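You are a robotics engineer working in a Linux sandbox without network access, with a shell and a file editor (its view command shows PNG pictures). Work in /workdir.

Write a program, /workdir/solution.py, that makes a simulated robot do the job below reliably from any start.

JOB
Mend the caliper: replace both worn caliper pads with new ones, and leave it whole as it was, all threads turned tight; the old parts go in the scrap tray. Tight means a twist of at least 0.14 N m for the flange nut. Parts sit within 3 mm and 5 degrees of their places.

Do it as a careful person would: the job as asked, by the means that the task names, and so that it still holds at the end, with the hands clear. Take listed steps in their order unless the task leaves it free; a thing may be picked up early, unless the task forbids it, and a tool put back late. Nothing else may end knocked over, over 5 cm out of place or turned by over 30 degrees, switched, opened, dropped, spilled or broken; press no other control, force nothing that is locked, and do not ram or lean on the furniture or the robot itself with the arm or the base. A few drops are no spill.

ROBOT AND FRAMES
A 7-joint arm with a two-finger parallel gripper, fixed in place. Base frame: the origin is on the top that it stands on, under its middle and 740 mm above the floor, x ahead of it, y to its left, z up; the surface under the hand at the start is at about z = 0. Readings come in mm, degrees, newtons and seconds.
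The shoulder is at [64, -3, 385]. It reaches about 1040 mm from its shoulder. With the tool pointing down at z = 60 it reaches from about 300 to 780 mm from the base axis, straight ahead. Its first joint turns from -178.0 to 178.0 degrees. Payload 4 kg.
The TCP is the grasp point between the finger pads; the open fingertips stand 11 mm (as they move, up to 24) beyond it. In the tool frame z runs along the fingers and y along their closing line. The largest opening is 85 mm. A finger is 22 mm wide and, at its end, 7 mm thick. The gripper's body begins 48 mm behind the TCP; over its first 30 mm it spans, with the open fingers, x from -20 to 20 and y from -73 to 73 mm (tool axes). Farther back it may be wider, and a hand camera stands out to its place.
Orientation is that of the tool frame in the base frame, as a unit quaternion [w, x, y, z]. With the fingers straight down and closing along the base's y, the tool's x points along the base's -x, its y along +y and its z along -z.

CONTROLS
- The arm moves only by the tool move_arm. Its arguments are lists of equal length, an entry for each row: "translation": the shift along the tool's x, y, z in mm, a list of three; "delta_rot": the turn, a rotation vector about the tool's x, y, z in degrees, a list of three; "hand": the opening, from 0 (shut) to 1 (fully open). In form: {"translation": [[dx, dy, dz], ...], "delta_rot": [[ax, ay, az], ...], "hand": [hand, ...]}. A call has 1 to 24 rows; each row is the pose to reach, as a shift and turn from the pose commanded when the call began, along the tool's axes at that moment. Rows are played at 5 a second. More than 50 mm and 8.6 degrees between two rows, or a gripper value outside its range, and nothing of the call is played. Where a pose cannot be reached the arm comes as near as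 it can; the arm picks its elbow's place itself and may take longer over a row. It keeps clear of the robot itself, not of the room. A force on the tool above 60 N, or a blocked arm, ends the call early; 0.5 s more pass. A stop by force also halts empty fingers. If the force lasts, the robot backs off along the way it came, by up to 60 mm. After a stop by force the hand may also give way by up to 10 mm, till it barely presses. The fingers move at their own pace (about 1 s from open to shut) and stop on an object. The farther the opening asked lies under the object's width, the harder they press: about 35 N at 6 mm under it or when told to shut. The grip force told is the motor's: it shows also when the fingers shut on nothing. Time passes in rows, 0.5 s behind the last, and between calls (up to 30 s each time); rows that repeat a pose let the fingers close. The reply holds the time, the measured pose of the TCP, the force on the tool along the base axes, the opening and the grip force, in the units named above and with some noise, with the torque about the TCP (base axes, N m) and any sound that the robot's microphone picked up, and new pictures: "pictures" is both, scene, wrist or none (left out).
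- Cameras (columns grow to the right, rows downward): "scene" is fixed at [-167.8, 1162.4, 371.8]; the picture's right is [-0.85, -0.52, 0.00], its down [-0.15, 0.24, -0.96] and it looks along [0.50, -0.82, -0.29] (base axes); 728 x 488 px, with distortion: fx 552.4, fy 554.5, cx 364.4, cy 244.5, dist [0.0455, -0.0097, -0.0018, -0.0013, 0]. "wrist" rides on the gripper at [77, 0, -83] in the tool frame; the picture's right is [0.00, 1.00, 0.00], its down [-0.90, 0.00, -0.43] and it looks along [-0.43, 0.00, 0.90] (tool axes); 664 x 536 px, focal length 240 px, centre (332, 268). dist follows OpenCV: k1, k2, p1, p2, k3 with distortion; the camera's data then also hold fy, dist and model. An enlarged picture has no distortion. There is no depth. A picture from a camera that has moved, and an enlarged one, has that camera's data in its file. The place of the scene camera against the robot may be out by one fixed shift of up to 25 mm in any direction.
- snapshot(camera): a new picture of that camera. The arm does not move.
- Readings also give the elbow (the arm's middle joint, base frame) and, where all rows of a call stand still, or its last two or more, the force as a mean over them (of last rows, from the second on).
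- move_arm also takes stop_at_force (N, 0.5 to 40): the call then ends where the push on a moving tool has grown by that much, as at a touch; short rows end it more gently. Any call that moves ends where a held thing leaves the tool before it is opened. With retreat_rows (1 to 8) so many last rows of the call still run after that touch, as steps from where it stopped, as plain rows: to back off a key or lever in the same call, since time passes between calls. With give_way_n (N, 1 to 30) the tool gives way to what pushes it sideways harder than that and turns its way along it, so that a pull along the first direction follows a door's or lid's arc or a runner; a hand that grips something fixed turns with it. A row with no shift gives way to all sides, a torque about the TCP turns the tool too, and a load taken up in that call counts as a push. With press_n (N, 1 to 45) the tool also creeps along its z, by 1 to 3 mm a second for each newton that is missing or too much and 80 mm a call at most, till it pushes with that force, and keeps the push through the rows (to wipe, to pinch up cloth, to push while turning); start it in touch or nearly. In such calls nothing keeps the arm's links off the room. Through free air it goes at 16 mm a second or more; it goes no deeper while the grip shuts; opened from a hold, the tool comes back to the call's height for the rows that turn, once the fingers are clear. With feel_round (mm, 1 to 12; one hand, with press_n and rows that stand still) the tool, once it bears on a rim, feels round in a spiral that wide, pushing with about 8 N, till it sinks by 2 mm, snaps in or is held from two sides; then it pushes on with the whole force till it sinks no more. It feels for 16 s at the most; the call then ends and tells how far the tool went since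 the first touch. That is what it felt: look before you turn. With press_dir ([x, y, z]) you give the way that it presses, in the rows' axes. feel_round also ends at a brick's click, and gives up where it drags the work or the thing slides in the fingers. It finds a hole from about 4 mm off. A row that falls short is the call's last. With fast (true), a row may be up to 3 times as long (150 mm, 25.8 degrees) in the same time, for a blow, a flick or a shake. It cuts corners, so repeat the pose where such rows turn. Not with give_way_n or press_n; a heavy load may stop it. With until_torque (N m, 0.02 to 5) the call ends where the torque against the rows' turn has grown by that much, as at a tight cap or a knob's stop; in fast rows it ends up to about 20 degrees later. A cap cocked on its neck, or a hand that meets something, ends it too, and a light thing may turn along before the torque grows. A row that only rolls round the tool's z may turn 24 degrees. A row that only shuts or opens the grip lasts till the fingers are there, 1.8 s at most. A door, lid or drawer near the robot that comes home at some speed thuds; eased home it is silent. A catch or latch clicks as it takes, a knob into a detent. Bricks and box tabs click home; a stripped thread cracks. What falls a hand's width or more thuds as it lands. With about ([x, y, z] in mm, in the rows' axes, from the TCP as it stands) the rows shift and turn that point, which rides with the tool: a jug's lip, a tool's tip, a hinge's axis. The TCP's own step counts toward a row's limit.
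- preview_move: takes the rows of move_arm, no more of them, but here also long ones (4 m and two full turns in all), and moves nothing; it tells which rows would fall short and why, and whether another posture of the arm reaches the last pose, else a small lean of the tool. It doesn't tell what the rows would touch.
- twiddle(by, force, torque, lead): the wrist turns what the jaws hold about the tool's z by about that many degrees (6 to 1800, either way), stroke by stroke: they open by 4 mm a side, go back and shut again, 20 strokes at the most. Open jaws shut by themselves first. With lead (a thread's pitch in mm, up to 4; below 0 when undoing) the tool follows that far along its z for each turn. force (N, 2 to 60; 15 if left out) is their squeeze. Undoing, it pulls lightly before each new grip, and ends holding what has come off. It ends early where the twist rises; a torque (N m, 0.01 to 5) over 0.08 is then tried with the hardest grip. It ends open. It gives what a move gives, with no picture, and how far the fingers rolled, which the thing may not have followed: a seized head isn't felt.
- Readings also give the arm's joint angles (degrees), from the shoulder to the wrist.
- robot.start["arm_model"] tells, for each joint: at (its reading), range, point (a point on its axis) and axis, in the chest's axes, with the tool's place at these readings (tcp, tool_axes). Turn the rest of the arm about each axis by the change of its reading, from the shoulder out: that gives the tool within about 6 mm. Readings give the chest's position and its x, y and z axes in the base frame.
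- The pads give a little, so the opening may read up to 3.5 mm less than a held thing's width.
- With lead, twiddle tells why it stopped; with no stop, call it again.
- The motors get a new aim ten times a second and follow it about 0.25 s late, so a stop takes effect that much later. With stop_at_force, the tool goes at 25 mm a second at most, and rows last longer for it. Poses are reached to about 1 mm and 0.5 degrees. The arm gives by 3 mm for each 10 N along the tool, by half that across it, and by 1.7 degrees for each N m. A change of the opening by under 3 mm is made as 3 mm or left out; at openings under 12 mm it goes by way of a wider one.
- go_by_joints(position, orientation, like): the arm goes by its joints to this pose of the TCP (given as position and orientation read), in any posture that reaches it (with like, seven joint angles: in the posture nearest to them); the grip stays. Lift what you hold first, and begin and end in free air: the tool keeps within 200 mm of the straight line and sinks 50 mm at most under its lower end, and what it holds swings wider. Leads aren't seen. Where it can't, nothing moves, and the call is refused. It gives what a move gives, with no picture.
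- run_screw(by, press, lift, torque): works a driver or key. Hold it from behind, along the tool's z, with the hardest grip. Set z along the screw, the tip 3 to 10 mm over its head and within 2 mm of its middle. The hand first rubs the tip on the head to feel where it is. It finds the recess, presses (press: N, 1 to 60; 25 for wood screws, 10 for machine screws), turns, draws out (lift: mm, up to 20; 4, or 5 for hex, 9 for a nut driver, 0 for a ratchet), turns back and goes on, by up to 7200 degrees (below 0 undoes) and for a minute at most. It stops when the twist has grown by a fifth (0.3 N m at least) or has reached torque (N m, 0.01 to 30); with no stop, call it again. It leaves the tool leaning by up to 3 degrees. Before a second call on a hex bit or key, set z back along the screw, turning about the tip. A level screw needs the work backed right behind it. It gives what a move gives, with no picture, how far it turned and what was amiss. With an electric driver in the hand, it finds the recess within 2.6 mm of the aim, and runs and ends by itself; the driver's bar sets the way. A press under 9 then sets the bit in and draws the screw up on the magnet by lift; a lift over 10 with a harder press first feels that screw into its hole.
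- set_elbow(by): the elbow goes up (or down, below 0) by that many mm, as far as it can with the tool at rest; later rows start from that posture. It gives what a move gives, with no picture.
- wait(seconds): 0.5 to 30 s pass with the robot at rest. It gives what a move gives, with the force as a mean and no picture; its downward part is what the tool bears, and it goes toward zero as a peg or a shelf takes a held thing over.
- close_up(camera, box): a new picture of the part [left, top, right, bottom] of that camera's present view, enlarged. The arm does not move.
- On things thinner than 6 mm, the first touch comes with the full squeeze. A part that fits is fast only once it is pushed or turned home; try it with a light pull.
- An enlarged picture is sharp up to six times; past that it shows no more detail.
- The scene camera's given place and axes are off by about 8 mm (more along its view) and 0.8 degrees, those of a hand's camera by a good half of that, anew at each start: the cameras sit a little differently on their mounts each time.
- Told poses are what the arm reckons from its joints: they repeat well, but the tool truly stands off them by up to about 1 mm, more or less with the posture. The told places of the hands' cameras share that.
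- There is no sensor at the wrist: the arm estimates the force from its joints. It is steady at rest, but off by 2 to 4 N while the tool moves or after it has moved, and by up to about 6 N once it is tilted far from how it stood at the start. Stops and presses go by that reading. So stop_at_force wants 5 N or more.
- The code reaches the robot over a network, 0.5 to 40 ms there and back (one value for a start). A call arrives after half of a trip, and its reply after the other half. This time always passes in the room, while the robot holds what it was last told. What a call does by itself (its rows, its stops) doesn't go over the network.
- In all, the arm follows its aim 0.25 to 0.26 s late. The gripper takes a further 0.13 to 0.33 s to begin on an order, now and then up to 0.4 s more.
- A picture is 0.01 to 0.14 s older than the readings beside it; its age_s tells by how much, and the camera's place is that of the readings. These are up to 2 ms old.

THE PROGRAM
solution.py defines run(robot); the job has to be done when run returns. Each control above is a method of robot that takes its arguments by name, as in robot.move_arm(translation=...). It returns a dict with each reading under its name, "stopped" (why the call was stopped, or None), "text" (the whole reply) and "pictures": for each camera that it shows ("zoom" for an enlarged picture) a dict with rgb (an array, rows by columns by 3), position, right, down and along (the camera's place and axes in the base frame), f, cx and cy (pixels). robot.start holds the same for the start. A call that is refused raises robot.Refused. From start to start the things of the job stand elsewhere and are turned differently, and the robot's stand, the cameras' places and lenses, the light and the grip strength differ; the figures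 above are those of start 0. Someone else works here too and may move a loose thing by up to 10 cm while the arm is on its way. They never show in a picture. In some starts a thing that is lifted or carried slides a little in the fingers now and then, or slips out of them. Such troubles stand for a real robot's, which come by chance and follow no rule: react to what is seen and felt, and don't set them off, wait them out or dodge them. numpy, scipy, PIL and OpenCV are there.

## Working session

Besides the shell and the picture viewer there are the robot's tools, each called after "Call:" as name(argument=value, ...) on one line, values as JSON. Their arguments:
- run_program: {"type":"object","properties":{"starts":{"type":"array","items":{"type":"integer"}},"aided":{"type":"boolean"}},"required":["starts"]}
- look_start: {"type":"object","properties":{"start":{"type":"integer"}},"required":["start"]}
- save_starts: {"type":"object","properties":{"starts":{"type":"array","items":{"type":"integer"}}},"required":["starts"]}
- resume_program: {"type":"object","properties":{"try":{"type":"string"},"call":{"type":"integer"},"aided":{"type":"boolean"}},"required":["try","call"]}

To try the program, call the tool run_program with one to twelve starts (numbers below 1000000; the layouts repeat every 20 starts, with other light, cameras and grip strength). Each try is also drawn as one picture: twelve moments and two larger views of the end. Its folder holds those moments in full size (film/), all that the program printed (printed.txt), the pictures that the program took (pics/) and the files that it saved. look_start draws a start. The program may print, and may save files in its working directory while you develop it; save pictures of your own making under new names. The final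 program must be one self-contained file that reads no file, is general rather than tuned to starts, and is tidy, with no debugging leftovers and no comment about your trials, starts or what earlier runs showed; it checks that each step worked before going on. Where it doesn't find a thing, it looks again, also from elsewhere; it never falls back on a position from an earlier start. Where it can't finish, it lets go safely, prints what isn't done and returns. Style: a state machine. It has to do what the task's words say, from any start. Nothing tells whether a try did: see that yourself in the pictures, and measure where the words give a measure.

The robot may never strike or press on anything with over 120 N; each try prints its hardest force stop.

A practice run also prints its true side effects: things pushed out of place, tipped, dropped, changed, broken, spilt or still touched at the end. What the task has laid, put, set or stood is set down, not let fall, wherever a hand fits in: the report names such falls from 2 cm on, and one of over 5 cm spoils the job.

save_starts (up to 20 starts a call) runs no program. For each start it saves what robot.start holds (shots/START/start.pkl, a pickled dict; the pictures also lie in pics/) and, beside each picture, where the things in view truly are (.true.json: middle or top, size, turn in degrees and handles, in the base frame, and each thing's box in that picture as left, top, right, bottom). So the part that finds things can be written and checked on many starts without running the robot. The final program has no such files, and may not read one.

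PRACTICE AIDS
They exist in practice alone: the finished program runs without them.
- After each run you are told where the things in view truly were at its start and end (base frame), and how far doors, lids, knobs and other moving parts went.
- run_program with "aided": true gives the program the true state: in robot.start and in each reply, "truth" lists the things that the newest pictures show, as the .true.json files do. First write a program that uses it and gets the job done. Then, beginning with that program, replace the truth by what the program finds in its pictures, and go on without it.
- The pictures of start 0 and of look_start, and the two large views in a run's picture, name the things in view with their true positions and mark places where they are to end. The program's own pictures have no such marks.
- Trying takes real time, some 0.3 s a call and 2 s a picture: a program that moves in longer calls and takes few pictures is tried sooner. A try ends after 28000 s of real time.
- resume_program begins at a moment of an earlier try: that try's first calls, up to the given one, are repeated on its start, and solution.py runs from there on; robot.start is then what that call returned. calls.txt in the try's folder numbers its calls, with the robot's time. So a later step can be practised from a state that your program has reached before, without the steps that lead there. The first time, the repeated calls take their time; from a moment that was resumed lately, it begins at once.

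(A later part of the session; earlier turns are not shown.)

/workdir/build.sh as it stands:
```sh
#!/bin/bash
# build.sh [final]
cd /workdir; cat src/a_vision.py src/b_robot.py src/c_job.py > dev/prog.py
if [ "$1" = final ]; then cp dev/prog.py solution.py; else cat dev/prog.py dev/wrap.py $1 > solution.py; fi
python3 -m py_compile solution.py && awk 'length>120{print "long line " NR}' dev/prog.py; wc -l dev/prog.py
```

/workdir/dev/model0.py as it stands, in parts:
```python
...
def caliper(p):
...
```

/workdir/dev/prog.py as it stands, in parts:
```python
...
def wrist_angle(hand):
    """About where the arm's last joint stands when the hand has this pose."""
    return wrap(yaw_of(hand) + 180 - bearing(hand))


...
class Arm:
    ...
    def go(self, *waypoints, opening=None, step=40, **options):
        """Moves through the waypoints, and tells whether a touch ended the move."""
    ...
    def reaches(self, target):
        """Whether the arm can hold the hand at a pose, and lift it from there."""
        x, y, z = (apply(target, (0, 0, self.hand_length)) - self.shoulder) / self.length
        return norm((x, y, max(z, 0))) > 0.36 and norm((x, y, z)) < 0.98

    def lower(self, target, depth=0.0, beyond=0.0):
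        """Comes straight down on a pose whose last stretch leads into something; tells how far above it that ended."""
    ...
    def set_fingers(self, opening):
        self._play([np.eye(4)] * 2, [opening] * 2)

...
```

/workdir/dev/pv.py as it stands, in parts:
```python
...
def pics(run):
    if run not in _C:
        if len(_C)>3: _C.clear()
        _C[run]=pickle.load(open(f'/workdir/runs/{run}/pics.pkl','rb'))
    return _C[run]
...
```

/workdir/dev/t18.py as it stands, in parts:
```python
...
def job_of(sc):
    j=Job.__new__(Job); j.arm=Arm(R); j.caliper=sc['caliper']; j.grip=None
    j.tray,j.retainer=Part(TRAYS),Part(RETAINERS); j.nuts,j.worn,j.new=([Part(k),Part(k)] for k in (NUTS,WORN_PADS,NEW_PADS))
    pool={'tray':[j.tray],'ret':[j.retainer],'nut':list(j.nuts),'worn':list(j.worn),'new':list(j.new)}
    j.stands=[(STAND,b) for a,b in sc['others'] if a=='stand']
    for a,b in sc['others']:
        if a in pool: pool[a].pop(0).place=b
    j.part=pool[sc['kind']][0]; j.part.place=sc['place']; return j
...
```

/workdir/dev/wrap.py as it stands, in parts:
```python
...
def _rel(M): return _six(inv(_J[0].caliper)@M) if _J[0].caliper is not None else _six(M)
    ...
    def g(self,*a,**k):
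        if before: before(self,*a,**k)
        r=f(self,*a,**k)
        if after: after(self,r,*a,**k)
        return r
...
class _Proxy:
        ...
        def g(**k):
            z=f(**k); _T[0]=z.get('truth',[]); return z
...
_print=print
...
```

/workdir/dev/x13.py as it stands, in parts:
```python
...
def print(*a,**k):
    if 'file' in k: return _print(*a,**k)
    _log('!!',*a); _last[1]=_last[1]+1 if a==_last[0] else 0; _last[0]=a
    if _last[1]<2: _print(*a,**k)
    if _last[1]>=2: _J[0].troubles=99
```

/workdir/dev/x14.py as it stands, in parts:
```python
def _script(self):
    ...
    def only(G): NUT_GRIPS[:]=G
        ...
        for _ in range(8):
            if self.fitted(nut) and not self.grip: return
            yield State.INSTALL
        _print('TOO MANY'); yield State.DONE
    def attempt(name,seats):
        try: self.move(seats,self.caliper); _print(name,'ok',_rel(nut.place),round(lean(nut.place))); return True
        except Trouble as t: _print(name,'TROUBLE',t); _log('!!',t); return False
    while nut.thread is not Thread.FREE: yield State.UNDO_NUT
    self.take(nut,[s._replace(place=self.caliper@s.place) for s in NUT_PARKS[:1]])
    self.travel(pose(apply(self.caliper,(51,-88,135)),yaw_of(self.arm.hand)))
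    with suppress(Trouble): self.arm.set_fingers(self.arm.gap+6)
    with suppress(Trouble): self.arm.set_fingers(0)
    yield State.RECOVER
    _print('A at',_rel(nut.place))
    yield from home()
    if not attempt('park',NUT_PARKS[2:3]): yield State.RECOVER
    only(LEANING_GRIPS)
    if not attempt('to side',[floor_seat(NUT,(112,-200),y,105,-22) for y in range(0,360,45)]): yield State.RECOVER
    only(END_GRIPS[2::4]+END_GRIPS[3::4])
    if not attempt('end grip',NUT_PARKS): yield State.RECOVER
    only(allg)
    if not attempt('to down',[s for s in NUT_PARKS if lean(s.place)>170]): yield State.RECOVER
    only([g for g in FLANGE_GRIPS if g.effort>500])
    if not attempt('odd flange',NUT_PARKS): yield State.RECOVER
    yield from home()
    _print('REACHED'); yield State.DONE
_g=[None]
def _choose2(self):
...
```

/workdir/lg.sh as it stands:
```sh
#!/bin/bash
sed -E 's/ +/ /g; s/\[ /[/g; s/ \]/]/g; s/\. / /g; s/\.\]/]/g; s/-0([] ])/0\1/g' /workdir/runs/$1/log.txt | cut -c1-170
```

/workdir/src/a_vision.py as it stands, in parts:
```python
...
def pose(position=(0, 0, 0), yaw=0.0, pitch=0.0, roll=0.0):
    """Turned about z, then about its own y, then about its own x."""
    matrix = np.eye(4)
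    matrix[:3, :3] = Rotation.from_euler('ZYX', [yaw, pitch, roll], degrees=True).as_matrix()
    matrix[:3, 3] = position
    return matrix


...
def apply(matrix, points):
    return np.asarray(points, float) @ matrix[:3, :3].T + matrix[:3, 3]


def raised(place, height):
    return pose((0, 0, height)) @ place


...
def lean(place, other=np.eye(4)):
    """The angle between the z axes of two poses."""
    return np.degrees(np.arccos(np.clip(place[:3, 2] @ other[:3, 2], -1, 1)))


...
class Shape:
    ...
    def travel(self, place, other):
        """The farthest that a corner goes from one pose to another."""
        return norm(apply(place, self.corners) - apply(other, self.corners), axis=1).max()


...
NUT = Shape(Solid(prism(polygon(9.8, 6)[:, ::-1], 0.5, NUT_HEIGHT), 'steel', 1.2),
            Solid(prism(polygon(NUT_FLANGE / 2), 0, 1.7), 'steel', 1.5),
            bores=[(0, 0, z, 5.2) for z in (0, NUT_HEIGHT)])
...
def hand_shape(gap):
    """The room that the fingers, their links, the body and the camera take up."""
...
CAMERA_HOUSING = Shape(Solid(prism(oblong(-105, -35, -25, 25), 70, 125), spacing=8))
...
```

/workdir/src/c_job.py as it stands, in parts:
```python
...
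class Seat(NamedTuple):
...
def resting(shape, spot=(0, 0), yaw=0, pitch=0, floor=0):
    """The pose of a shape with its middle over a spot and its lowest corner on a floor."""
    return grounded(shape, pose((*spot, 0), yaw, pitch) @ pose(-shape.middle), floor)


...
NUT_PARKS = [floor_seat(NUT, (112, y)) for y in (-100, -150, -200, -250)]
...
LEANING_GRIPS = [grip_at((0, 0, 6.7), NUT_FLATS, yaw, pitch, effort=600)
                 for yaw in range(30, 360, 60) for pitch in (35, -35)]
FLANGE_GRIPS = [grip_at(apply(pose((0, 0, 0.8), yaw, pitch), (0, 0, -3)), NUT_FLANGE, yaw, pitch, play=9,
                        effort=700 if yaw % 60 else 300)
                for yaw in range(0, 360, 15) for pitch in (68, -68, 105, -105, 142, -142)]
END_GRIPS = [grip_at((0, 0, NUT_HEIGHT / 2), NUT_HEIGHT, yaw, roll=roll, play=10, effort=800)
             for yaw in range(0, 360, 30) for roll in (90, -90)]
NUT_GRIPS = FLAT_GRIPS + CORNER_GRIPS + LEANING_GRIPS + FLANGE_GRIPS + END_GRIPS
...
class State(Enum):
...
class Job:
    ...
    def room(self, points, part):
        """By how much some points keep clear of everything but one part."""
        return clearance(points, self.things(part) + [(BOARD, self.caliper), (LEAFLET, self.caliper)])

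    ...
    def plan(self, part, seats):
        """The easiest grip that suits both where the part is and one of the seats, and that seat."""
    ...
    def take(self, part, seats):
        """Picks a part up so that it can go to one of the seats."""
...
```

Call:
run_program(starts=[112,115,116,117], aided=true)

```text
start 112: the program ran to its end; ended at 535 s after 225 calls; force stops 0; side effects: none; picture: runs/065_start112/film.png
truly, at the start (base frame, mm): pad retainer middle [225.0, 530.0, 92.0], turned -90.0 degrees; new caliper pad middle [185.0, 300.0, 45.0], turned -90.0 degrees; new caliper pad middle [260.0, 300.0, 45.0], turned -90.0 degrees; flange nut middle [225.0, 600.0, 104.0], turned -90.0 degrees; flange nut middle [225.0, 460.0, 104.0], turned -90.0 degrees; worn caliper pad middle [206.0, 530.0, 73.0], turned -90.0 degrees; worn caliper pad middle [244.0, 530.0, 73.0], turned 90.0 degrees; scrap top [225.0, 780.0, 16.0], turned -90.0 degrees
truly, at the end (base frame, mm): pad retainer middle [225.0, 530.0, 92.0], turned -90.0 degrees; new caliper pad middle [185.0, 300.0, 45.0], turned -90.0 degrees; new caliper pad middle [260.0, 300.0, 45.0], turned -90.0 degrees; flange nut middle [225.0, 600.0, 104.0], turned -90.0 degrees; flange nut middle [225.0, 460.0, 113.0], turned 0.0 degrees; worn caliper pad middle [206.0, 530.0, 73.0], turned -90.0 degrees; worn caliper pad middle [244.0, 530.0, 73.0], turned 90.0 degrees; scrap top [225.0, 780.0, 16.0], turned -90.0 degrees; brake caliper middle [225.0, 530.0, 63.0], turned -90.0 degrees; caliper board middle [255.0, 530.0, 13.0], turned -90.0 degrees; caliper leaflet middle [517.0, 546.0, 133.0], turned -89.0 degrees; scrap tray middle [225.0, 780.0, 27.0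], turned -90.0 degrees
A at [ 50.5 -89.2  10.5  65.1   1.2  -2.2]
park ok [ 113.  -199.4   -0.     1.4    0.    -0. ] 0
to side TROUBLE there is no way to take the flange nut where it is to go
end grip TROUBLE there is no way to take the flange nut where it is to go
to down TROUBLE there is no way to take the flange nut where it is to go
odd flange TROUBLE there is no way to take the flange nut where it is to go
REACHED
clock 534.6

start 115: the program ran to its end; ended at 576 s after 240 calls; force stops 0; side effects: none; picture: runs/065_start115/film.png
truly, at the start (base frame, mm): pad retainer middle [275.0, 480.0, 92.0], turned -90.0 degrees; new caliper pad middle [235.0, 250.0, 45.0], turned -90.0 degrees; new caliper pad middle [310.0, 250.0, 45.0], turned -90.0 degrees; flange nut middle [275.0, 550.0, 104.0], turned -90.0 degrees; flange nut middle [275.0, 410.0, 104.0], turned -90.0 degrees; worn caliper pad middle [256.0, 480.0, 73.0], turned -90.0 degrees; worn caliper pad middle [294.0, 480.0, 73.0], turned 90.0 degrees; scrap top [275.0, 730.0, 16.0], turned -90.0 degrees; brake caliper middle [275.0, 480.0, 63.0], turned -90.0 degrees; caliper board middle [305.0, 480.0, 13.0], turned -90.0 degrees
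truly, at the end (base frame, mm): pad retainer middle [275.0, 480.0, 92.0], turned -90.0 degrees; new caliper pad middle [235.0, 250.0, 45.0], turned -90.0 degrees; new caliper pad middle [310.0, 250.0, 45.0], turned -90.0 degrees; flange nut middle [275.0, 550.0, 104.0], turned -90.0 degrees; flange nut middle [275.0, 410.0, 113.0], turned 0.0 degrees; worn caliper pad middle [256.0, 480.0, 73.0], turned -90.0 degrees; worn caliper pad middle [293.0, 480.0, 73.0], turned 90.0 degrees; scrap top [275.0, 730.0, 16.0], turned -90.0 degrees; brake caliper middle [275.0, 480.0, 63.0], turned -90.0 degrees; caliper board middle [305.0, 480.0, 13.0], turned -90.0 degrees; caliper leaflet middle [577.0, 454.0, 133.0], turned -91.0 degrees; scrap tray middle [275.0, 730.0, 27.0], turned -90.0 degrees
A at [  50.6  -89.5   11.  -129.5   -0.5    1.9]
park ok [ 112.2 -199.7    0.     1.    -0.     0. ] 0
to side TROUBLE there is no way to take the flange nut where it is to go
end grip TROUBLE there is no way to take the flange nut where it is to go
to down TROUBLE there is no way to take the flange nut where it is to go
odd flange TROUBLE there is no way to take the flange nut where it is to go
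REACHED
clock 576.3

start 116: the program ran to its end; ended at 311 s after 153 calls; force stops 0; side effects: none; picture: runs/065_start116/film.png
truly, at the start (base frame, mm): pad retainer middle [275.0, 480.0, 92.0], turned -90.0 degrees; new caliper pad middle [235.0, 250.0, 45.0], turned -90.0 degrees; new caliper pad middle [310.0, 250.0, 45.0], turned -90.0 degrees; flange nut middle [275.0, 550.0, 104.0], turned -90.0 degrees; flange nut middle [275.0, 410.0, 104.0], turned -90.0 degrees; worn caliper pad middle [256.0, 480.0, 73.0], turned -90.0 degrees; worn caliper pad middle [294.0, 480.0, 73.0], turned 90.0 degrees; scrap top [275.0, 730.0, 16.0], turned -90.0 degrees; brake caliper middle [275.0, 480.0, 63.0], turned -90.0 degrees; caliper board middle [305.0, 480.0, 13.0], turned -90.0 degrees
truly, at the end (base frame, mm): pad retainer middle [275.0, 480.0, 92.0], turned -90.0 degrees; new caliper pad middle [235.0, 250.0, 45.0], turned -90.0 degrees; new caliper pad middle [310.0, 250.0, 45.0], turned -90.0 degrees; flange nut middle [275.0, 550.0, 104.0], turned -90.0 degrees; flange nut middle [275.0, 410.0, 113.0], turned -1.0 degrees; worn caliper pad middle [256.0, 480.0, 73.0], turned -90.0 degrees; worn caliper pad middle [294.0, 480.0, 73.0], turned 90.0 degrees; scrap top [275.0, 730.0, 16.0], turned -90.0 degrees; brake caliper middle [275.0, 480.0, 63.0], turned -90.0 degrees; caliper board middle [305.0, 480.0, 13.0], turned -90.0 degrees; caliper leaflet middle [557.0, 467.0, 133.0], turned -90.0 degrees; scrap tray middle [275.0, 730.0, 27.0], turned -90.0 degrees
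A at [ 51.7 -86.9  10.8 113.5   1.1   0. ]
park TROUBLE the flange nut is stuck
to side TROUBLE there is no way to take the flange nut where it is to go
end grip TROUBLE there is no way to take the flange nut where it is to go
to down TROUBLE there is no way to take the flange nut where it is to go
odd flange TROUBLE there is no way to take the flange nut where it is to go
REACHED
clock 310.6

start 117: the program ran to its end; ended at 541 s after 224 calls; force stops 0; side effects: none; picture: runs/065_start117/film.png
truly, at the start (base frame, mm): pad retainer middle [225.0, 430.0, 92.0], turned -90.0 degrees; new caliper pad middle [185.0, 200.0, 45.0], turned -90.0 degrees; new caliper pad middle [260.0, 200.0, 45.0], turned -90.0 degrees; flange nut middle [225.0, 500.0, 104.0], turned -90.0 degrees; flange nut middle [225.0, 360.0, 104.0], turned -90.0 degrees; worn caliper pad middle [206.0, 430.0, 73.0], turned -90.0 degrees; worn caliper pad middle [244.0, 430.0, 73.0], turned 90.0 degrees; scrap top [225.0, 680.0, 16.0], turned -90.0 degrees; caliper leaflet middle [522.0, 410.0, 133.0], turned -93.0 degrees
truly, at the end (base frame, mm): pad retainer middle [225.0, 430.0, 92.0], turned -90.0 degrees; new caliper pad middle [185.0, 200.0, 45.0], turned -90.0 degrees; new caliper pad middle [260.0, 200.0, 45.0], turned -90.0 degrees; flange nut middle [225.0, 500.0, 104.0], turned -90.0 degrees; flange nut middle [225.0, 360.0, 113.0], turned -60.0 degrees; worn caliper pad middle [206.0, 430.0, 73.0], turned -90.0 degrees; worn caliper pad middle [244.0, 430.0, 73.0], turned 90.0 degrees; scrap top [225.0, 680.0, 16.0], turned -90.0 degrees; brake caliper middle [225.0, 430.0, 63.0], turned -90.0 degrees; caliper board middle [255.0, 430.0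, 13.0], turned -90.0 degrees; caliper leaflet middle [522.0, 410.0, 133.0], turned -93.0 degrees; scrap tray middle [225.0, 680.0, 27.0], turned -90.0 degrees
A at [  50.7  -88.1   10.7 -123.    -0.2    2.3]
park ok [ 112.5 -200.    -0.  -179.8   -0.    -0. ] 0
to side TROUBLE there is no way to take the flange nut where it is to go
end grip TROUBLE there is no way to take the flange nut where it is to go
to down TROUBLE there is no way to take the flange nut where it is to go
odd flange TROUBLE there is no way to take the flange nut where it is to go
REACHED
clock 540.7
```

```bash
cd /workdir; python3 - <<'E'
s=open('dev/x14.py').read()
a=s.index("    self.take(nut,[s._replace"); b=s.index("    only(END_GRIPS[2::4]")
s=s[:a]+'''    if not attempt('park',NUT_PARKS[2:3]): yield State.RECOVER
    only(LEANING_GRIPS)
    self.take(nut,[s._replace(place=self.caliper@s.place) for s in NUT_PARKS[2:3]])
    hands=[self.caliper@resting(NUT,(112,-200),y,88,9)@pose(yaw=t)@inv(self.in_hand) for y in range(0,360,30) for t in range(0,360,60)]
    hands=[h for h in hands if lean(h)<56 and abs(wrist_angle(h))<160 and self.arm.reaches(h) and self.room(apply(h,np.vstack([hand_shape(30).skin,CAMERA_HOUSING.skin])),nut)>0]
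    h=min(hands,key=strain); self.travel(raised(h,30)); self.arm.lower(h)
    with suppress(Trouble): self.arm.set_fingers(30)
    self.arm.go(raised(self.arm.hand,30),step=10)
    with suppress(Trouble): self.arm.set_fingers(0)
    yield State.RECOVER
    _print('side at',_rel(nut.place),round(lean(nut.place)))
'''+s[b:]
open('dev/x14.py','w').write(s)
E
./build.sh dev/x14.py; ./lg.sh 065_start116 | sed -n '/STUDY/,$p' | head -40
```

```text
1525 dev/prog.py
234 STUDY True [51.7 -86.9 10.8 113.5 1.1 0] other err [0.3 0.8 0.3] tilt 0
234 == INSTALL
234 plan [0 0 6.7 -150 35 0] 30.0 seat [0 -70] 0
248 swing from [50 32 -8 95 5 53 126] [207 169 741]
251 swung [49 32 -11 96 7 53 81] [322 389 243 -37]
253 fit nut pic 31 0.69 [51.8 -86.8 12.2 113.5 1 0] err [0.4 0.9 1.7] tilt 0
253 plan [0 0 6.7 -150 35 0] 30.0 seat [0 -70] 0
258 lower short 0.1 lateral [0.1 0] hand [62.9 -94.6 39 -37.1 33.9 -0.9] F [-0.2, -0.8, 0.1] q [18 65 -27 92 -11 39 119]
260 fingers 0 16.9 21.6
263 plan HELD [0 0 6.7 -150 35 0] 30.0 seat [0 -70] 0
266 swing from [50 33 -10 98 7 49 79] [209 172 739]
270 swung [52 33 -9 98 6 50 27] [306 391 226 -90]
272 fit nut pic 32 0.68 in hand [3.7 0 -30 145.1 29.2 -18.8] err [0.4 0.2 1.6] tilt 2
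272 caliper [0.7 -0.3 0 0]
277 lower short 2.2 lateral [0.3 0] hand [1 -84.2 125 -90 34.3 0.4] F [-0.1, -0.7, 1.4] q [20 47 -35 132 0 -18 49]
279 fingers 30.0 30.4 0.0
281 caliper [1 -0.3 0 0]
281 fit nut pic 34 0.68 [1 -70.3 97.9 60.2 0 0] err [0.6 0.3 2.4] tilt 0
281 plan [0 0 2.6 -150 0 0] 30.0 seat [112 -200] 0
283 caliper [0.4 -0.1 0 0]
283 fit nut pic 35 0.72 [0.5 -70.1 96.4 59.9 0 0] err [0.1 0.5 0.9] tilt 0
283 plan [0 0 2.6 -150 0 0] 30.0 seat [112 -200] 0
289 lower short 0.1 lateral [-0.2 0] hand [0.3 -70.1 123.4 -90.5 0.2 0.1] F [0.3, 0.1, 0.2] q [60 42 -4 103 5 36 23]
290 fingers 0 16.9 21.8
297 !! the flange nut is stuck
297 == RECOVER
298 fingers 29.2 29.6 0.0
300 caliper [0.2 -0.1 0 0]
300 fit nut pic 36 0.74 [0.3 -70.1 96.4 59.2 0 0] err [-0.1 0.4 0.9] tilt 0
300 !! there is no way to take the flange nut where it is to go
300 == RECOVER
302 fingers 41.6 41.6 0.1
302 swing from [59 36 -5 100 4 44 24] [192 208 726]
303 swung [56 36 -9 100 7 44 21] [274 411 191 -90]
303 caliper [0.2 -0.1 0 0]
303 fit nut pic 37 0.73 [0.2 -70.1 96.4 59.2 0 0] err [-0.2 0.5 0.9] tilt 0
303 !! there is no way to take the flange nut where it is to go
303 == RECOVER
305 fingers 53.6 53.6 0.1
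305 swing from [56 36 -9 100 7 44 22] [202 203 725]
```

Call:
run_program(starts=[112,115,117,118], aided=true)

```text
start 112: the program ran to its end; ended at 237 s after 107 calls; force stops 0; side effects: pc nut is still touched; picture: runs/066_start112/film.png
truly, at the start (base frame, mm): pad retainer middle [225.0, 530.0, 92.0], turned -90.0 degrees; new caliper pad middle [185.0, 300.0, 45.0], turned -90.0 degrees; new caliper pad middle [260.0, 300.0, 45.0], turned -90.0 degrees; flange nut middle [225.0, 600.0, 104.0], turned -90.0 degrees; flange nut middle [225.0, 460.0, 104.0], turned -90.0 degrees; worn caliper pad middle [206.0, 530.0, 73.0], turned -90.0 degrees; worn caliper pad middle [244.0, 530.0, 73.0], turned 90.0 degrees; scrap top [225.0, 780.0, 16.0], turned -90.0 degrees
truly, at the end (base frame, mm): pad retainer middle [225.0, 530.0, 92.0], turned -90.0 degrees; new caliper pad middle [185.0, 300.0, 45.0], turned -90.0 degrees; new caliper pad middle [260.0, 300.0, 45.0], turned -90.0 degrees; flange nut middle [225.0, 600.0, 104.0], turned -90.0 degrees; flange nut middle [338.0, 330.0, 31.0], turned 0.0 degrees; worn caliper pad middle [206.0, 530.0, 73.0], turned -90.0 degrees; worn caliper pad middle [244.0, 530.0, 73.0], turned 90.0 degrees; scrap top [225.0, 780.0, 16.0], turned -90.0 degrees; caliper board middle [255.0, 530.0, 13.0], turned -90.0 degrees; brake caliper middle [225.0, 530.0, 63.0], turned -90.0 degrees; caliper leaflet middle [517.0, 546.0, 133.0], turned -89.0 degrees; blue shorts middle [245.0, 26.0, 33.0], its own corners (two of the hem, then the upper outer ends) [[237.0, -26.0, 1.0], [354.0, -21.0, 1.0], [368.0, 87.0, 3.0], [219.0, 114.0, 3.0]], the middle of its top edge [324.0, 43.0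, 1.0], 18% lying open
park ok [ 112.4 -199.9   -0.   119.9    0.    -0. ] 0
e2
    return next(_g[0],State.DONE)
  File "solution.py", line 1624, in _script
    h=min(hands,key=strain); self.travel(raised(h,30)); self.arm.lower(h)
ValueError: min() iterable argument is empty

clock 237.3

start 115: the program ran to its end; ended at 229 s after 104 calls; force stops 0; side effects: pc nut is still touched; picture: runs/066_start115/film.png
truly, at the start (base frame, mm): pad retainer middle [275.0, 480.0, 92.0], turned -90.0 degrees; new caliper pad middle [235.0, 250.0, 45.0], turned -90.0 degrees; new caliper pad middle [310.0, 250.0, 45.0], turned -90.0 degrees; flange nut middle [275.0, 550.0, 104.0], turned -90.0 degrees; flange nut middle [275.0, 410.0, 104.0], turned -90.0 degrees; worn caliper pad middle [256.0, 480.0, 73.0], turned -90.0 degrees; worn caliper pad middle [294.0, 480.0, 73.0], turned 90.0 degrees; scrap top [275.0, 730.0, 16.0], turned -90.0 degrees; brake caliper middle [275.0, 480.0, 63.0], turned -90.0 degrees; caliper board middle [305.0, 480.0, 13.0], turned -90.0 degrees
truly, at the end (base frame, mm): pad retainer middle [275.0, 480.0, 92.0], turned -90.0 degrees; new caliper pad middle [235.0, 250.0, 45.0], turned -90.0 degrees; new caliper pad middle [310.0, 250.0, 45.0], turned -90.0 degrees; flange nut middle [275.0, 550.0, 104.0], turned -90.0 degrees; flange nut middle [388.0, 280.0, 31.0], turned 4.0 degrees; worn caliper pad middle [256.0, 480.0, 73.0], turned -90.0 degrees; worn caliper pad middle [293.0, 480.0, 73.0], turned 90.0 degrees; scrap top [275.0, 730.0, 16.0], turned -90.0 degrees; caliper board middle [305.0, 480.0, 13.0], turned -90.0 degrees; brake caliper middle [275.0, 480.0, 63.0], turned -90.0 degrees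; caliper leaflet middle [577.0, 454.0, 133.0], turned -91.0 degrees; blue shorts middle [295.0, -24.0, 33.0], its own corners (two of the hem, then the upper outer ends) [[287.0, -76.0, 1.0], [404.0, -71.0, 1.0], [418.0, 37.0, 3.0], [269.0, 64.0, 3.0]], the middle of its top edge [374.0, -7.0, 1.0], 18% lying open
park ok [ 113.  -199.2    0.   120.4    0.     0. ] 0
e2
    return next(_g[0],State.DONE)
  File "solution.py", line 1624, in _script
    h=min(hands,key=strain); self.travel(raised(h,30)); self.arm.lower(h)
ValueError: min() iterable argument is empty

clock 228.6

start 117: the program ran to its end; ended at 227 s after 104 calls; force stops 0; side effects: pc nut is still touched; picture: runs/066_start117/film.png
truly, at the start (base frame, mm): pad retainer middle [225.0, 430.0, 92.0], turned -90.0 degrees; new caliper pad middle [185.0, 200.0, 45.0], turned -90.0 degrees; new caliper pad middle [260.0, 200.0, 45.0], turned -90.0 degrees; flange nut middle [225.0, 500.0, 104.0], turned -90.0 degrees; flange nut middle [225.0, 360.0, 104.0], turned -90.0 degrees; worn caliper pad middle [206.0, 430.0, 73.0], turned -90.0 degrees; worn caliper pad middle [244.0, 430.0, 73.0], turned 90.0 degrees; scrap top [225.0, 680.0, 16.0], turned -90.0 degrees; caliper leaflet middle [522.0, 410.0, 133.0], turned -93.0 degrees
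truly, at the end (base frame, mm): pad retainer middle [225.0, 430.0, 92.0], turned -90.0 degrees; new caliper pad middle [185.0, 200.0, 45.0], turned -90.0 degrees; new caliper pad middle [260.0, 200.0, 45.0], turned -90.0 degrees; flange nut middle [225.0, 500.0, 104.0], turned -90.0 degrees; flange nut middle [338.0, 231.0, 32.0], turned 0.0 degrees; worn caliper pad middle [206.0, 430.0, 73.0], turned -90.0 degrees; worn caliper pad middle [243.0, 430.0, 73.0], turned 90.0 degrees; scrap top [225.0, 680.0, 16.0], turned -90.0 degrees; caliper board middle [255.0, 430.0, 13.0], turned -90.0 degrees; brake caliper middle [225.0, 430.0, 63.0], turned -90.0 degrees; caliper leaflet middle [522.0, 410.0, 133.0], turned -93.0 degrees; blue shorts middle [246.0, -74.0, 33.0], its own corners (two of the hem, then the upper outer ends) [[237.0, -126.0, 1.0], [354.0, -121.0, 1.0], [368.0, -13.0, 3.0], [219.0, 14.0, 3.0]], the middle of its top edge [324.0, -57.0, 1.0], 18% lying open
park ok [ 112.  -199.9   -0.   119.8   -0.    -0. ] 0
e2
    return next(_g[0],State.DONE)
  File "solution.py", line 1624, in _script
    h=min(hands,key=strain); self.travel(raised(h,30)); self.arm.lower(h)
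ValueError: min() iterable argument is empty

clock 227.2

start 118: the program ran to its end; ended at 235 s after 106 calls; force stops 0; side effects: pc nut is still touched; picture: runs/066_start118/film.png
truly, at the start (base frame, mm): pad retainer middle [275.0, 480.0, 92.0], turned -90.0 degrees; new caliper pad middle [235.0, 250.0, 45.0], turned -90.0 degrees; new caliper pad middle [310.0, 250.0, 45.0], turned -90.0 degrees; flange nut middle [275.0, 550.0, 104.0], turned -90.0 degrees; flange nut middle [275.0, 410.0, 104.0], turned -90.0 degrees; worn caliper pad middle [256.0, 480.0, 73.0], turned -90.0 degrees; worn caliper pad middle [294.0, 480.0, 73.0], turned 90.0 degrees; scrap top [275.0, 730.0, 16.0], turned -90.0 degrees
truly, at the end (base frame, mm): pad retainer middle [275.0, 480.0, 92.0], turned -90.0 degrees; new caliper pad middle [235.0, 250.0, 45.0], turned -90.0 degrees; new caliper pad middle [310.0, 250.0, 45.0], turned -90.0 degrees; flange nut middle [275.0, 550.0, 104.0], turned -90.0 degrees; flange nut middle [387.0, 280.0, 31.0], turned 0.0 degrees; worn caliper pad middle [256.0, 480.0, 73.0], turned -90.0 degrees; worn caliper pad middle [294.0, 480.0, 73.0], turned 90.0 degrees; scrap top [275.0, 730.0, 16.0], turned -90.0 degrees; caliper board middle [305.0, 480.0, 13.0], turned -90.0 degrees; brake caliper middle [275.0, 480.0, 63.0], turned -90.0 degrees; caliper leaflet middle [580.0, 480.0, 133.0], turned -90.0 degrees; blue shorts middle [295.0, -24.0, 33.0], its own corners (two of the hem, then the upper outer ends) [[287.0, -76.0, 1.0], [404.0, -71.0, 1.0], [418.0, 37.0, 3.0], [269.0, 64.0, 3.0]], the middle of its top edge [374.0, -7.0, 1.0], 18% lying open
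park ok [ 111.7 -199.6   -0.    60.1    0.     0. ] 0
e2
    return next(_g[0],State.DONE)
  File "solution.py", line 1624, in _script
    h=min(hands,key=strain); self.travel(raised(h,30)); self.arm.lower(h)
ValueError: min() iterable argument is empty

clock 234.6
```

```bash
cd /workdir; python3 - <<'E'
s=open('dev/x14.py').read()
a=s.index("    self.take(nut,[s._replace"); b=s.index("    with suppress(Trouble): self.arm.set_fingers(30)")
s=s[:a]+'''    seats=[Seat(self.caliper@resting(NUT,(112,-200),y,86,7)@pose(yaw=30)) for y in range(0,360,30)]
    self.take(nut,seats)
    h=self.plan(nut,seats)[1].place@inv(self.in_hand); self.travel(raised(h,30)); self.arm.lower(h)
'''+s[b:]
open('dev/x14.py','w').write(s)
E
./build.sh dev/x14.py; cd dev; python3 - <<'E'
from t18 import *
e=pics('064_start112')[51]; f=e['fits'][-1]
j=job_of(dict(kind='nut',place=f[1],others=f[3],caliper=e['caliper'])); nut=j.part
nut.place=j.caliper@NUT_PARKS[2].place; allg=list(NUT_GRIPS)
NUT_GRIPS[:]=LEANING_GRIPS
print(attempt(j,[Seat(resting(NUT,(112,-200),y,86,7)@pose(yaw=30)) for y in range(0,360,30)],j.caliper))
for y in (0,100,200):
    nut.place=j.caliper@resting(NUT,(112,-200),y,105)
    NUT_GRIPS[:]=END_GRIPS[2::4]+END_GRIPS[3::4]; print('end',attempt(j,NUT_PARKS,j.caliper))
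    NUT_GRIPS[:]=allg; print('down',attempt(j,[s for s in NUT_PARKS if lean(s.place)>170],j.caliper))
    nut.place=j.caliper@resting(NUT,(112,-200),y,180)
    NUT_GRIPS[:]=[g for g in FLANGE_GRIPS if g.effort>500]; print('odd',attempt(j,NUT_PARKS,j.caliper))
E
```

```text
1525 dev/prog.py
grip [  0.    0.    6.7  90.  -35.    0. ] w17.0 o30.0 lean 35>51 tilt 0 0s
end grip [  0.    0.    5.4 -90.    0.   90. ] w10.8 o20.8 lean 15>15 tilt 0 0s
down grip [  1.8  -0.    3.2  -0.   38.  180. ] w21.6 o30.6 lean 37>38 tilt 0 0s
odd grip [   0.5    1.8    3.2 -105.   -38.   180. ] w21.6 o30.6 lean 38>38 tilt 0 2s
end grip [  0.    0.    5.4 -90.    0.   90. ] w10.8 o20.8 lean 15>15 tilt 0 0s
down grip [  1.8   0.    3.2 180.  -38.  180. ] w21.6 o30.6 lean 37>38 tilt 0 0s
odd grip [ -1.8  -0.5   3.2  15.  -38.  180. ] w21.6 o30.6 lean 38>38 tilt 0 2s
end grip [  0.    0.    5.4 -90.    0.   90. ] w10.8 o20.8 lean 15>15 tilt 0 0s
down NOWAY best room (8.4, 110) 0s
odd grip [  0.5  -1.8   3.2 105.  -38.  180. ] w21.6 o30.6 lean 38>38 tilt 0 2s
```

Call:
run_program(starts=[112,115,117,118], aided=true)

```text
start 112: the program ran to its end; ended at 388 s after 189 calls; force stops 0; side effects: pc nut is still touched; picture: runs/067_start112/film.png
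truly, at the start (base frame, mm): pad retainer middle [225.0, 530.0, 92.0], turned -90.0 degrees; new caliper pad middle [185.0, 300.0, 45.0], turned -90.0 degrees; new caliper pad middle [260.0, 300.0, 45.0], turned -90.0 degrees; flange nut middle [225.0, 600.0, 104.0], turned -90.0 degrees; flange nut middle [225.0, 460.0, 104.0], turned -90.0 degrees; worn caliper pad middle [206.0, 530.0, 73.0], turned -90.0 degrees; worn caliper pad middle [244.0, 530.0, 73.0], turned 90.0 degrees; scrap top [225.0, 780.0, 16.0], turned -90.0 degrees
truly, at the end (base frame, mm): pad retainer middle [225.0, 530.0, 92.0], turned -90.0 degrees; new caliper pad middle [185.0, 300.0, 45.0], turned -90.0 degrees; new caliper pad middle [260.0, 300.0, 45.0], turned -90.0 degrees; flange nut middle [225.0, 600.0, 104.0], turned -90.0 degrees; flange nut middle [314.0, 359.0, 585.0], turned 35.0 degrees; worn caliper pad middle [206.0, 530.0, 73.0], turned -90.0 degrees; worn caliper pad middle [244.0, 530.0, 73.0], turned 90.0 degrees; scrap top [225.0, 780.0, 16.0], turned -90.0 degrees
park ok [ 112.9 -199.4   -0.   120.1    0.     0. ] 0
side at [ 103.6 -183.5   10.8  152.7   -0.   180. ] 180
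end grip TROUBLE there is no way to take the flange nut where it is to go
to down TROUBLE a move was refused: it found no way there; nothing moved
odd flange TROUBLE a move was refused: it found no way there; nothing moved
PARK: a move was refused: it found no way there; nothing moved
PARK: a move was refused: it found no way there; nothing moved
PARK: a move was refused: it found no way there; nothing moved
PARK: a move was refused: it found no way there; nothing moved
PARK: a move was refused: it found no way there; nothing moved
PARK: a move was refused: it found no way there; nothing moved
PARK: the arm fell short of a pose
PARK: the arm fell short of a pose
The hand may not be clear: the arm fell short of a pose
Not done: park (flange nut), undo nut (flange nut), park (pad retainer), scrap (worn pad), scrap (worn pad), install (new pad), install (new pad), install (pad retainer), install (flange nut), install (flange nut)
clock 388.2

start 115: the program ran to its end; ended at 661 s after 300 calls; force stops 0; side effects: none; picture: runs/067_start115/film.png
truly, at the start (base frame, mm): pad retainer middle [275.0, 480.0, 92.0], turned -90.0 degrees; new caliper pad middle [235.0, 250.0, 45.0], turned -90.0 degrees; new caliper pad middle [310.0, 250.0, 45.0], turned -90.0 degrees; flange nut middle [275.0, 550.0, 104.0], turned -90.0 degrees; flange nut middle [275.0, 410.0, 104.0], turned -90.0 degrees; worn caliper pad middle [256.0, 480.0, 73.0], turned -90.0 degrees; worn caliper pad middle [294.0, 480.0, 73.0], turned 90.0 degrees; scrap top [275.0, 730.0, 16.0], turned -90.0 degrees; brake caliper middle [275.0, 480.0, 63.0], turned -90.0 degrees; caliper board middle [305.0, 480.0, 13.0], turned -90.0 degrees
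truly, at the end (base frame, mm): pad retainer middle [275.0, 480.0, 92.0], turned -90.0 degrees; new caliper pad middle [235.0, 250.0, 45.0], turned -90.0 degrees; new caliper pad middle [310.0, 250.0, 45.0], turned -90.0 degrees; flange nut middle [275.0, 550.0, 104.0], turned -90.0 degrees; flange nut middle [275.0, 410.0, 113.0], turned -180.0 degrees; worn caliper pad middle [256.0, 480.0, 73.0], turned -90.0 degrees; worn caliper pad middle [293.0, 480.0, 73.0], turned 90.0 degrees; scrap top [275.0, 730.0, 16.0], turned -90.0 degrees; brake caliper middle [275.0, 480.0, 63.0], turned -90.0 degrees; caliper board middle [305.0, 480.0, 13.0], turned -90.0 degrees; caliper leaflet middle [577.0, 454.0, 133.0], turned -91.0 degrees; scrap tray middle [275.0, 730.0, 27.0], turned -90.0 degrees
park ok [ 112.4 -199.8    0.   -60.    -0.    -0. ] 0
side at [ 118.7 -194.7   10.6 -130.2   28.3  105.1] 103
end grip ok [ 106.  -150.    11.    99.2   28.9  107.2] 105
to down TROUBLE a move was refused: row 1 steps farther than a row can; nothing moved
odd flange ok [ 107.8 -150.    11.    82.1  -28.9  107.2] 105
PARK: there is no way to take the flange nut where it is to go
REACHED
clock 661.1

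start 117: the program ran to its end; ended at 519 s after 250 calls; force stops 0; side effects: none; picture: runs/067_start117/film.png
truly, at the start (base frame, mm): pad retainer middle [225.0, 430.0, 92.0], turned -90.0 degrees; new caliper pad middle [185.0, 200.0, 45.0], turned -90.0 degrees; new caliper pad middle [260.0, 200.0, 45.0], turned -90.0 degrees; flange nut middle [225.0, 500.0, 104.0], turned -90.0 degrees; flange nut middle [225.0, 360.0, 104.0], turned -90.0 degrees; worn caliper pad middle [206.0, 430.0, 73.0], turned -90.0 degrees; worn caliper pad middle [244.0, 430.0, 73.0], turned 90.0 degrees; scrap top [225.0, 680.0, 16.0], turned -90.0 degrees; caliper leaflet middle [522.0, 410.0, 133.0], turned -93.0 degrees
truly, at the end (base frame, mm): pad retainer middle [225.0, 430.0, 92.0], turned -90.0 degrees; new caliper pad middle [185.0, 200.0, 45.0], turned -90.0 degrees; new caliper pad middle [260.0, 200.0, 45.0], turned -90.0 degrees; flange nut middle [225.0, 500.0, 104.0], turned -90.0 degrees; flange nut middle [336.0, 280.0, 18.0], turned -109.0 degrees; worn caliper pad middle [206.0, 430.0, 73.0], turned -90.0 degrees; worn caliper pad middle [244.0, 430.0, 73.0], turned 90.0 degrees; scrap top [225.0, 680.0, 16.0], turned -90.0 degrees; caliper board middle [255.0, 430.0, 13.0], turned -90.0 degrees; brake caliper middle [225.0, 430.0, 63.0], turned -90.0 degrees; caliper leaflet middle [522.0, 410.0, 133.0], turned -93.0 degrees; blue shorts middle [246.0, -74.0, 33.0], its own corners (two of the hem, then the upper outer ends) [[237.0, -126.0, 1.0], [354.0, -121.0, 1.0], [368.0, -13.0, 3.0], [219.0, 14.0, 3.0]], the middle of its top edge [324.0, -57.0, 1.0], 18% lying open; scrap tray middle [225.0, 680.0, 27.0], turned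 -90.0 degrees
park ok [ 111.9 -200.2   -0.    60.3    0.     0. ] 0
side at [ 105.9 -185.5   10.7 -155.7   78.3   58.8] 84
end grip TROUBLE the fingers missed the flange nut
to down ok [ 111.7 -149.6   10.8 -179.7   -0.   180. ] 180
odd flange ok [ 111.4 -150.4   10.8  140.4   -0.   180. ] 180
PARK: the fingers met something above the flange nut
PARK: a move was refused: row 1 steps farther than a row can; nothing moved
RECOVER: a move was refused: row 1 steps farther than a row can; nothing moved
RECOVER: a move was refused: row 1 steps farther than a row can; nothing moved
RECOVER: a move was refused: row 1 steps farther than a row can; nothing moved
RECOVER: a move was refused: row 1 steps farther than a row can; nothing moved
RECOVER: a move was refused: row 1 steps farther than a row can; nothing moved
RECOVER: a move was refused: row 1 steps farther than a row can; nothing moved
The hand may not be clear: a move was refused: row 1 steps farther than a row can; nothing moved
Not done: undo nut (flange nut), park (pad retainer), scrap (worn pad), scrap (worn pad), install (new pad), install (new pad), install (pad retainer), install (flange nut), install (flange nut)
clock 518.6

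start 118: the program ran to its end; ended at 527 s after 236 calls; force stops 0; side effects: none; picture: runs/067_start118/film.png
truly, at the start (base frame, mm): pad retainer middle [275.0, 480.0, 92.0], turned -90.0 degrees; new caliper pad middle [235.0, 250.0, 45.0], turned -90.0 degrees; new caliper pad middle [310.0, 250.0, 45.0], turned -90.0 degrees; flange nut middle [275.0, 550.0, 104.0], turned -90.0 degrees; flange nut middle [275.0, 410.0, 104.0], turned -90.0 degrees; worn caliper pad middle [256.0, 480.0, 73.0], turned -90.0 degrees; worn caliper pad middle [294.0, 480.0, 73.0], turned 90.0 degrees; scrap top [275.0, 730.0, 16.0], turned -90.0 degrees
truly, at the end (base frame, mm): pad retainer middle [275.0, 480.0, 92.0], turned -90.0 degrees; new caliper pad middle [235.0, 250.0, 45.0], turned -90.0 degrees; new caliper pad middle [310.0, 250.0, 45.0], turned -90.0 degrees; flange nut middle [275.0, 550.0, 104.0], turned -90.0 degrees; flange nut middle [275.0, 410.0, 113.0], turned 120.0 degrees; worn caliper pad middle [256.0, 480.0, 73.0], turned -90.0 degrees; worn caliper pad middle [294.0, 480.0, 73.0], turned 90.0 degrees; scrap top [275.0, 730.0, 16.0], turned -90.0 degrees; brake caliper middle [275.0, 480.0, 63.0], turned -90.0 degrees; caliper board middle [305.0, 480.0, 13.0], turned -90.0 degrees; caliper leaflet middle [580.0, 480.0, 133.0], turned -90.0 degrees; scrap tray middle [275.0, 730.0, 27.0], turned -90.0 degrees
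park ok [ 112.7 -200.6   -0.   119.3    0.    -0. ] 0
side at [ 106.5 -201.1   10.1 -153.9   29.8  106.1] 104
end grip ok [ 105.8 -149.8   11.    98.3   28.9  107.2] 105
to down TROUBLE a move was refused: it found no way there; nothing moved
odd flange TROUBLE stopped in row 9: the held thing left the tool; the commanded pose is now the measured one
REACHED
clock 527.4
```

```bash
cd /workdir; for s in 112 115 117 118; do echo "--- $s"; ./lg.sh 067_start$s | sed -n '/STUDY/,$p' | grep -v -E 'caliper \[' | cut -c1-170 | awk '{k=$0; sub(/^[0-9]+ /,"",k); if(k!=p) print; p=k}' | head -$([ $s = 112 ] && echo 42 || echo 0); done; ./lg.sh 067_start115 | grep -B9 -A5 'row 1 steps' | head -30;  echo; ./lg.sh 067_start117 | grep -B12 -A5 'met something' | head -40; echo; ./lg.sh 067_start118 | grep -B8 -A5 'no way there' | head -30
```

```text
--- 112
287 STUDY True [103.6 -183.5 10.8 152.7 0 180] LEVEL err [-0.4 -0.3 -0.5] tilt 180
287 !! there is no way to take the flange nut where it is to go
287 == RECOVER
301 fingers 85.0 84.8 0.2
301 swing from [45 29 -9 107 7 44 121] [206 140 754]
302 swung [43 29 -13 107 10 45 119] [318 329 220 0]
303 swing from [40 25 -15 102 8 53 122] [201 110 766]
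315 swung [44 25 -10 102 5 53 -113] [328 329 270 122]
318 swing from [45 27 -9 99 5 55 -113] [198 130 760]
324 swung [42 27 -13 98 7 55 4] [338 346 271 -118]
327 swing from [46 27 -11 99 6 54 3] [195 130 762]
334 swung [46 27 -11 99 6 55 123] [323 354 270 2]
335 fit nut pic 35 0.63 [103.7 -183.7 10.7 151.8 -0.1 179.9] err [-0.3 -0.5 -0.6] tilt 180
335 STUDY True [103.7 -183.7 10.8 151.8 0 180] LEVEL err [-0.3 -0.5 -0.5] tilt 180
335 plan [0.9 1.6 3.2 -120 -38 -180] 30.6 seat [112 -150] 0
350 swing from [46 28 -9 104 6 49 124] [199 135 758]
356 swung [46 28 -9 104 6 49 34] [319 338 242 -88]
358 fit nut pic 38 0.79 [103.5 -182.9 10.8 132.1 0 180] err [-0.6 0.3 -0.5] tilt 180
358 plan [-0.9 1.6 3.2 -60 -38 180] 30.6 seat [112 -150] 0
365 lower short 0.1 lateral [-0.2 0.3] hand [90.5 -185.3 26.7 -167.8 38.1 0.3] F [0.8, 0.5, -1.0] q [39 81 -53 128 -59 -91 18]
367 fingers 0 21.6 43.6
368 plan HELD [-0.9 1.6 3.2 -60 -38 180] 30.6 seat [112 -150] 0
372 swing from [12 66 -88 100 -114 -84 82] [436 69 562]
372 !! a move was refused: it found no way there; nothing moved
372 == RECOVER
374 elbow [12 66 -88 100 -114 -84 82] [37 33 -25 101 -163 -49 122] 0.3
374 swing from [37 33 -25 101 -163 -49 122] [246 134 737]
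374 plan HELD [-0.9 1.6 3.2 -60 -38 180] 30.6 seat [106.8 -150] 0
376 swing from [31 31 -34 97 -161 -58 120] [245 105 748]
376 !! a move was refused: it found no way there; nothing moved
376 == RECOVER
377 elbow [31 31 -34 97 -161 -58 120] [35 30 -28 97 -165 -57 124] 0.2
377 swing from [35 30 -28 97 -165 -57 124] [231 113 753]
377 == INSTALL
377 == PARK
377 plan HELD [-0.9 1.6 3.2 -60 -38 180] 30.6 seat [106.8 -150] 0
378 swing from [32 27 -32 92 -165 -66 124] [221 93 762]
378 !! PARK: a move was refused: it found no way there; nothing moved
378 == RECOVER
379 elbow [32 27 -32 92 -165 -66 124] [39 25 -21 93 -171 -65 129] 0.4
379 swing from [39 25 -21 93 -171 -65 129] [199 105 768]
379 == INSTALL
--- 115
--- 117
--- 118
381 lower short 1.2 lateral [-0.1 0.3] hand [118 -149.2 33.8 90.7 2.1 15] F [-1.0, -2.0, 0.2] q [34 59 -9 87 0 47 -129]
382 fingers 20.8 20.3 0.1
385 fit nut pic 42 0.76 [106 -150 11 99.2 28.9 107.2] err [-0.8 -0.5 -0.4] tilt 105
385 plan [0.9 -1.6 3.2 -60 38 180] 30.6 seat [112 -150] 0
388 swing from [42 33 -6 100 4 47 -139] [235 149 737]
393 swung [39 34 -11 100 8 48 -52] [380 330 215 -179]
395 fit nut pic 43 0.75 [107.4 -150.6 11 98.9 28.9 107.2] err [0.6 -1.1 -0.4] tilt 105
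395 plan [0.9 -1.6 3.2 120 -38 180] 30.6 seat [112 -150] 0
411 go failed: at [368.6 329.1 64.2 -142.8 -37.2 0.5] aim [array([369.5, 328.8, 51.6, 0.4, -37 , 0])] [44.3, 71.7, 0.0, 59.3, 176.3, -86.0, 174.7] clock: 410.9 position: 
411 !! a move was refused: row 1 steps farther than a row can; nothing moved
411 == RECOVER
412 fingers 42.4 42.4 0.1
427 swing from [87 48 73 101 -49 70 38] [87 315 663]
435 swung [39 30 -8 99 6 51 -115] [382 320 243 115]
438 swing from [39 30 -8 93 5 57 -113] [226 126 750]

418 fit nut pic 43 0.76 in hand [-0.9 0 -20.5 -90 0 -142.4] err [-0.1 1.1 0.1] tilt 179
422 lower short -0.3 lateral [-0.3 0.1] hand [111.7 -163.2 26.2 -90.3 37.7 -0.2] F [0.6, -1.4, 1.0] q [-13 71 -37 133 9 -21 81]
423 fingers 30.6 30.4 0.0
425 fit nut pic 44 0.79 [111.4 -150.4 10.8 140.4 0 180] err [0.4 0.3 -0.6] tilt 180
425 == INSTALL
425 == PARK
425 plan [-1.8 0 3.2 0 -38 180] 30.6 seat [106.8 -150] 0
429 swing from [38 26 -10 113 7 41 37] [210 111 762]
437 swung [35 27 -14 113 10 41 -94] [331 278 215 141]
439 fit nut pic 45 0.80 [111.5 -150.3 10.8 141.1 0 180] err [0.6 0.4 -0.6] tilt 180
439 plan [-1.8 0 3.2 0 -38 180] 30.6 seat [106.8 -150] 0
444 lower short 11.6 lateral [-0.3 1] hand [101.2 -141.1 38.3 140.8 35.8 -0.7] F [0.2, -1.2, -1.0] q [82 58 13 111 43 33 -153]
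444 !! PARK: the fingers met something above the flange nut
444 == RECOVER
445 fingers 42.4 42.3 0.0
450 swing from [30 25 -20 111 12 46 -95] [213 83 768]
452 swung [36 24 -12 111 7 46 -117] [335 276 242 115]
454 swing from [35 22 -13 107 6 52 -114] [194 86 774]

395 swing from [42 33 -6 100 5 47 -139] [236 150 737]
409 swung [37 34 -12 100 10 48 126] [381 330 215 0]
412 fit nut pic 42 0.81 [105.5 -149.5 11 99.1 28.9 107.2] err [0.5 0.8 -0.2] tilt 105
412 plan [0.9 -1.6 3.2 -60 38 180] 30.6 seat [112 -150] 0
424 lower short -0.2 lateral [0.3 0.2] hand [93.9 -149.4 27.5 -179.4 36.9 0.3] F [1.5, 2.0, -2.0] q [60 60 -12 122 -69 -47 4]
426 fingers 0 21.9 37.6
427 plan HELD [0.9 -1.6 3.2 -60 38 180] 30.6 seat [112 -150] 0
431 swing from [13 44 -54 98 -140 -59 100] [343 56 692]
431 !! a move was refused: it found no way there; nothing moved
431 == RECOVER
433 elbow [13 44 -54 98 -140 -59 100] [33 34 -19 99 -166 -50 123] 0.3
433 swing from [33 34 -19 99 -166 -50 123] [257 119 737]
433 plan HELD [0.9 -1.6 3.2 -60 38 180] 30.6 seat [106.8 -150] 0
435 go failed: at [369.8 329.6 70.2 -179.7 37 -0.1] aim [array([369.7, 330.2, 174.2, -180 , 37 , 0]), array([369.7, 330.2, 69.9, -180 , 37 , 0])] [104.6, 67.5, 50.7, 125.
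```

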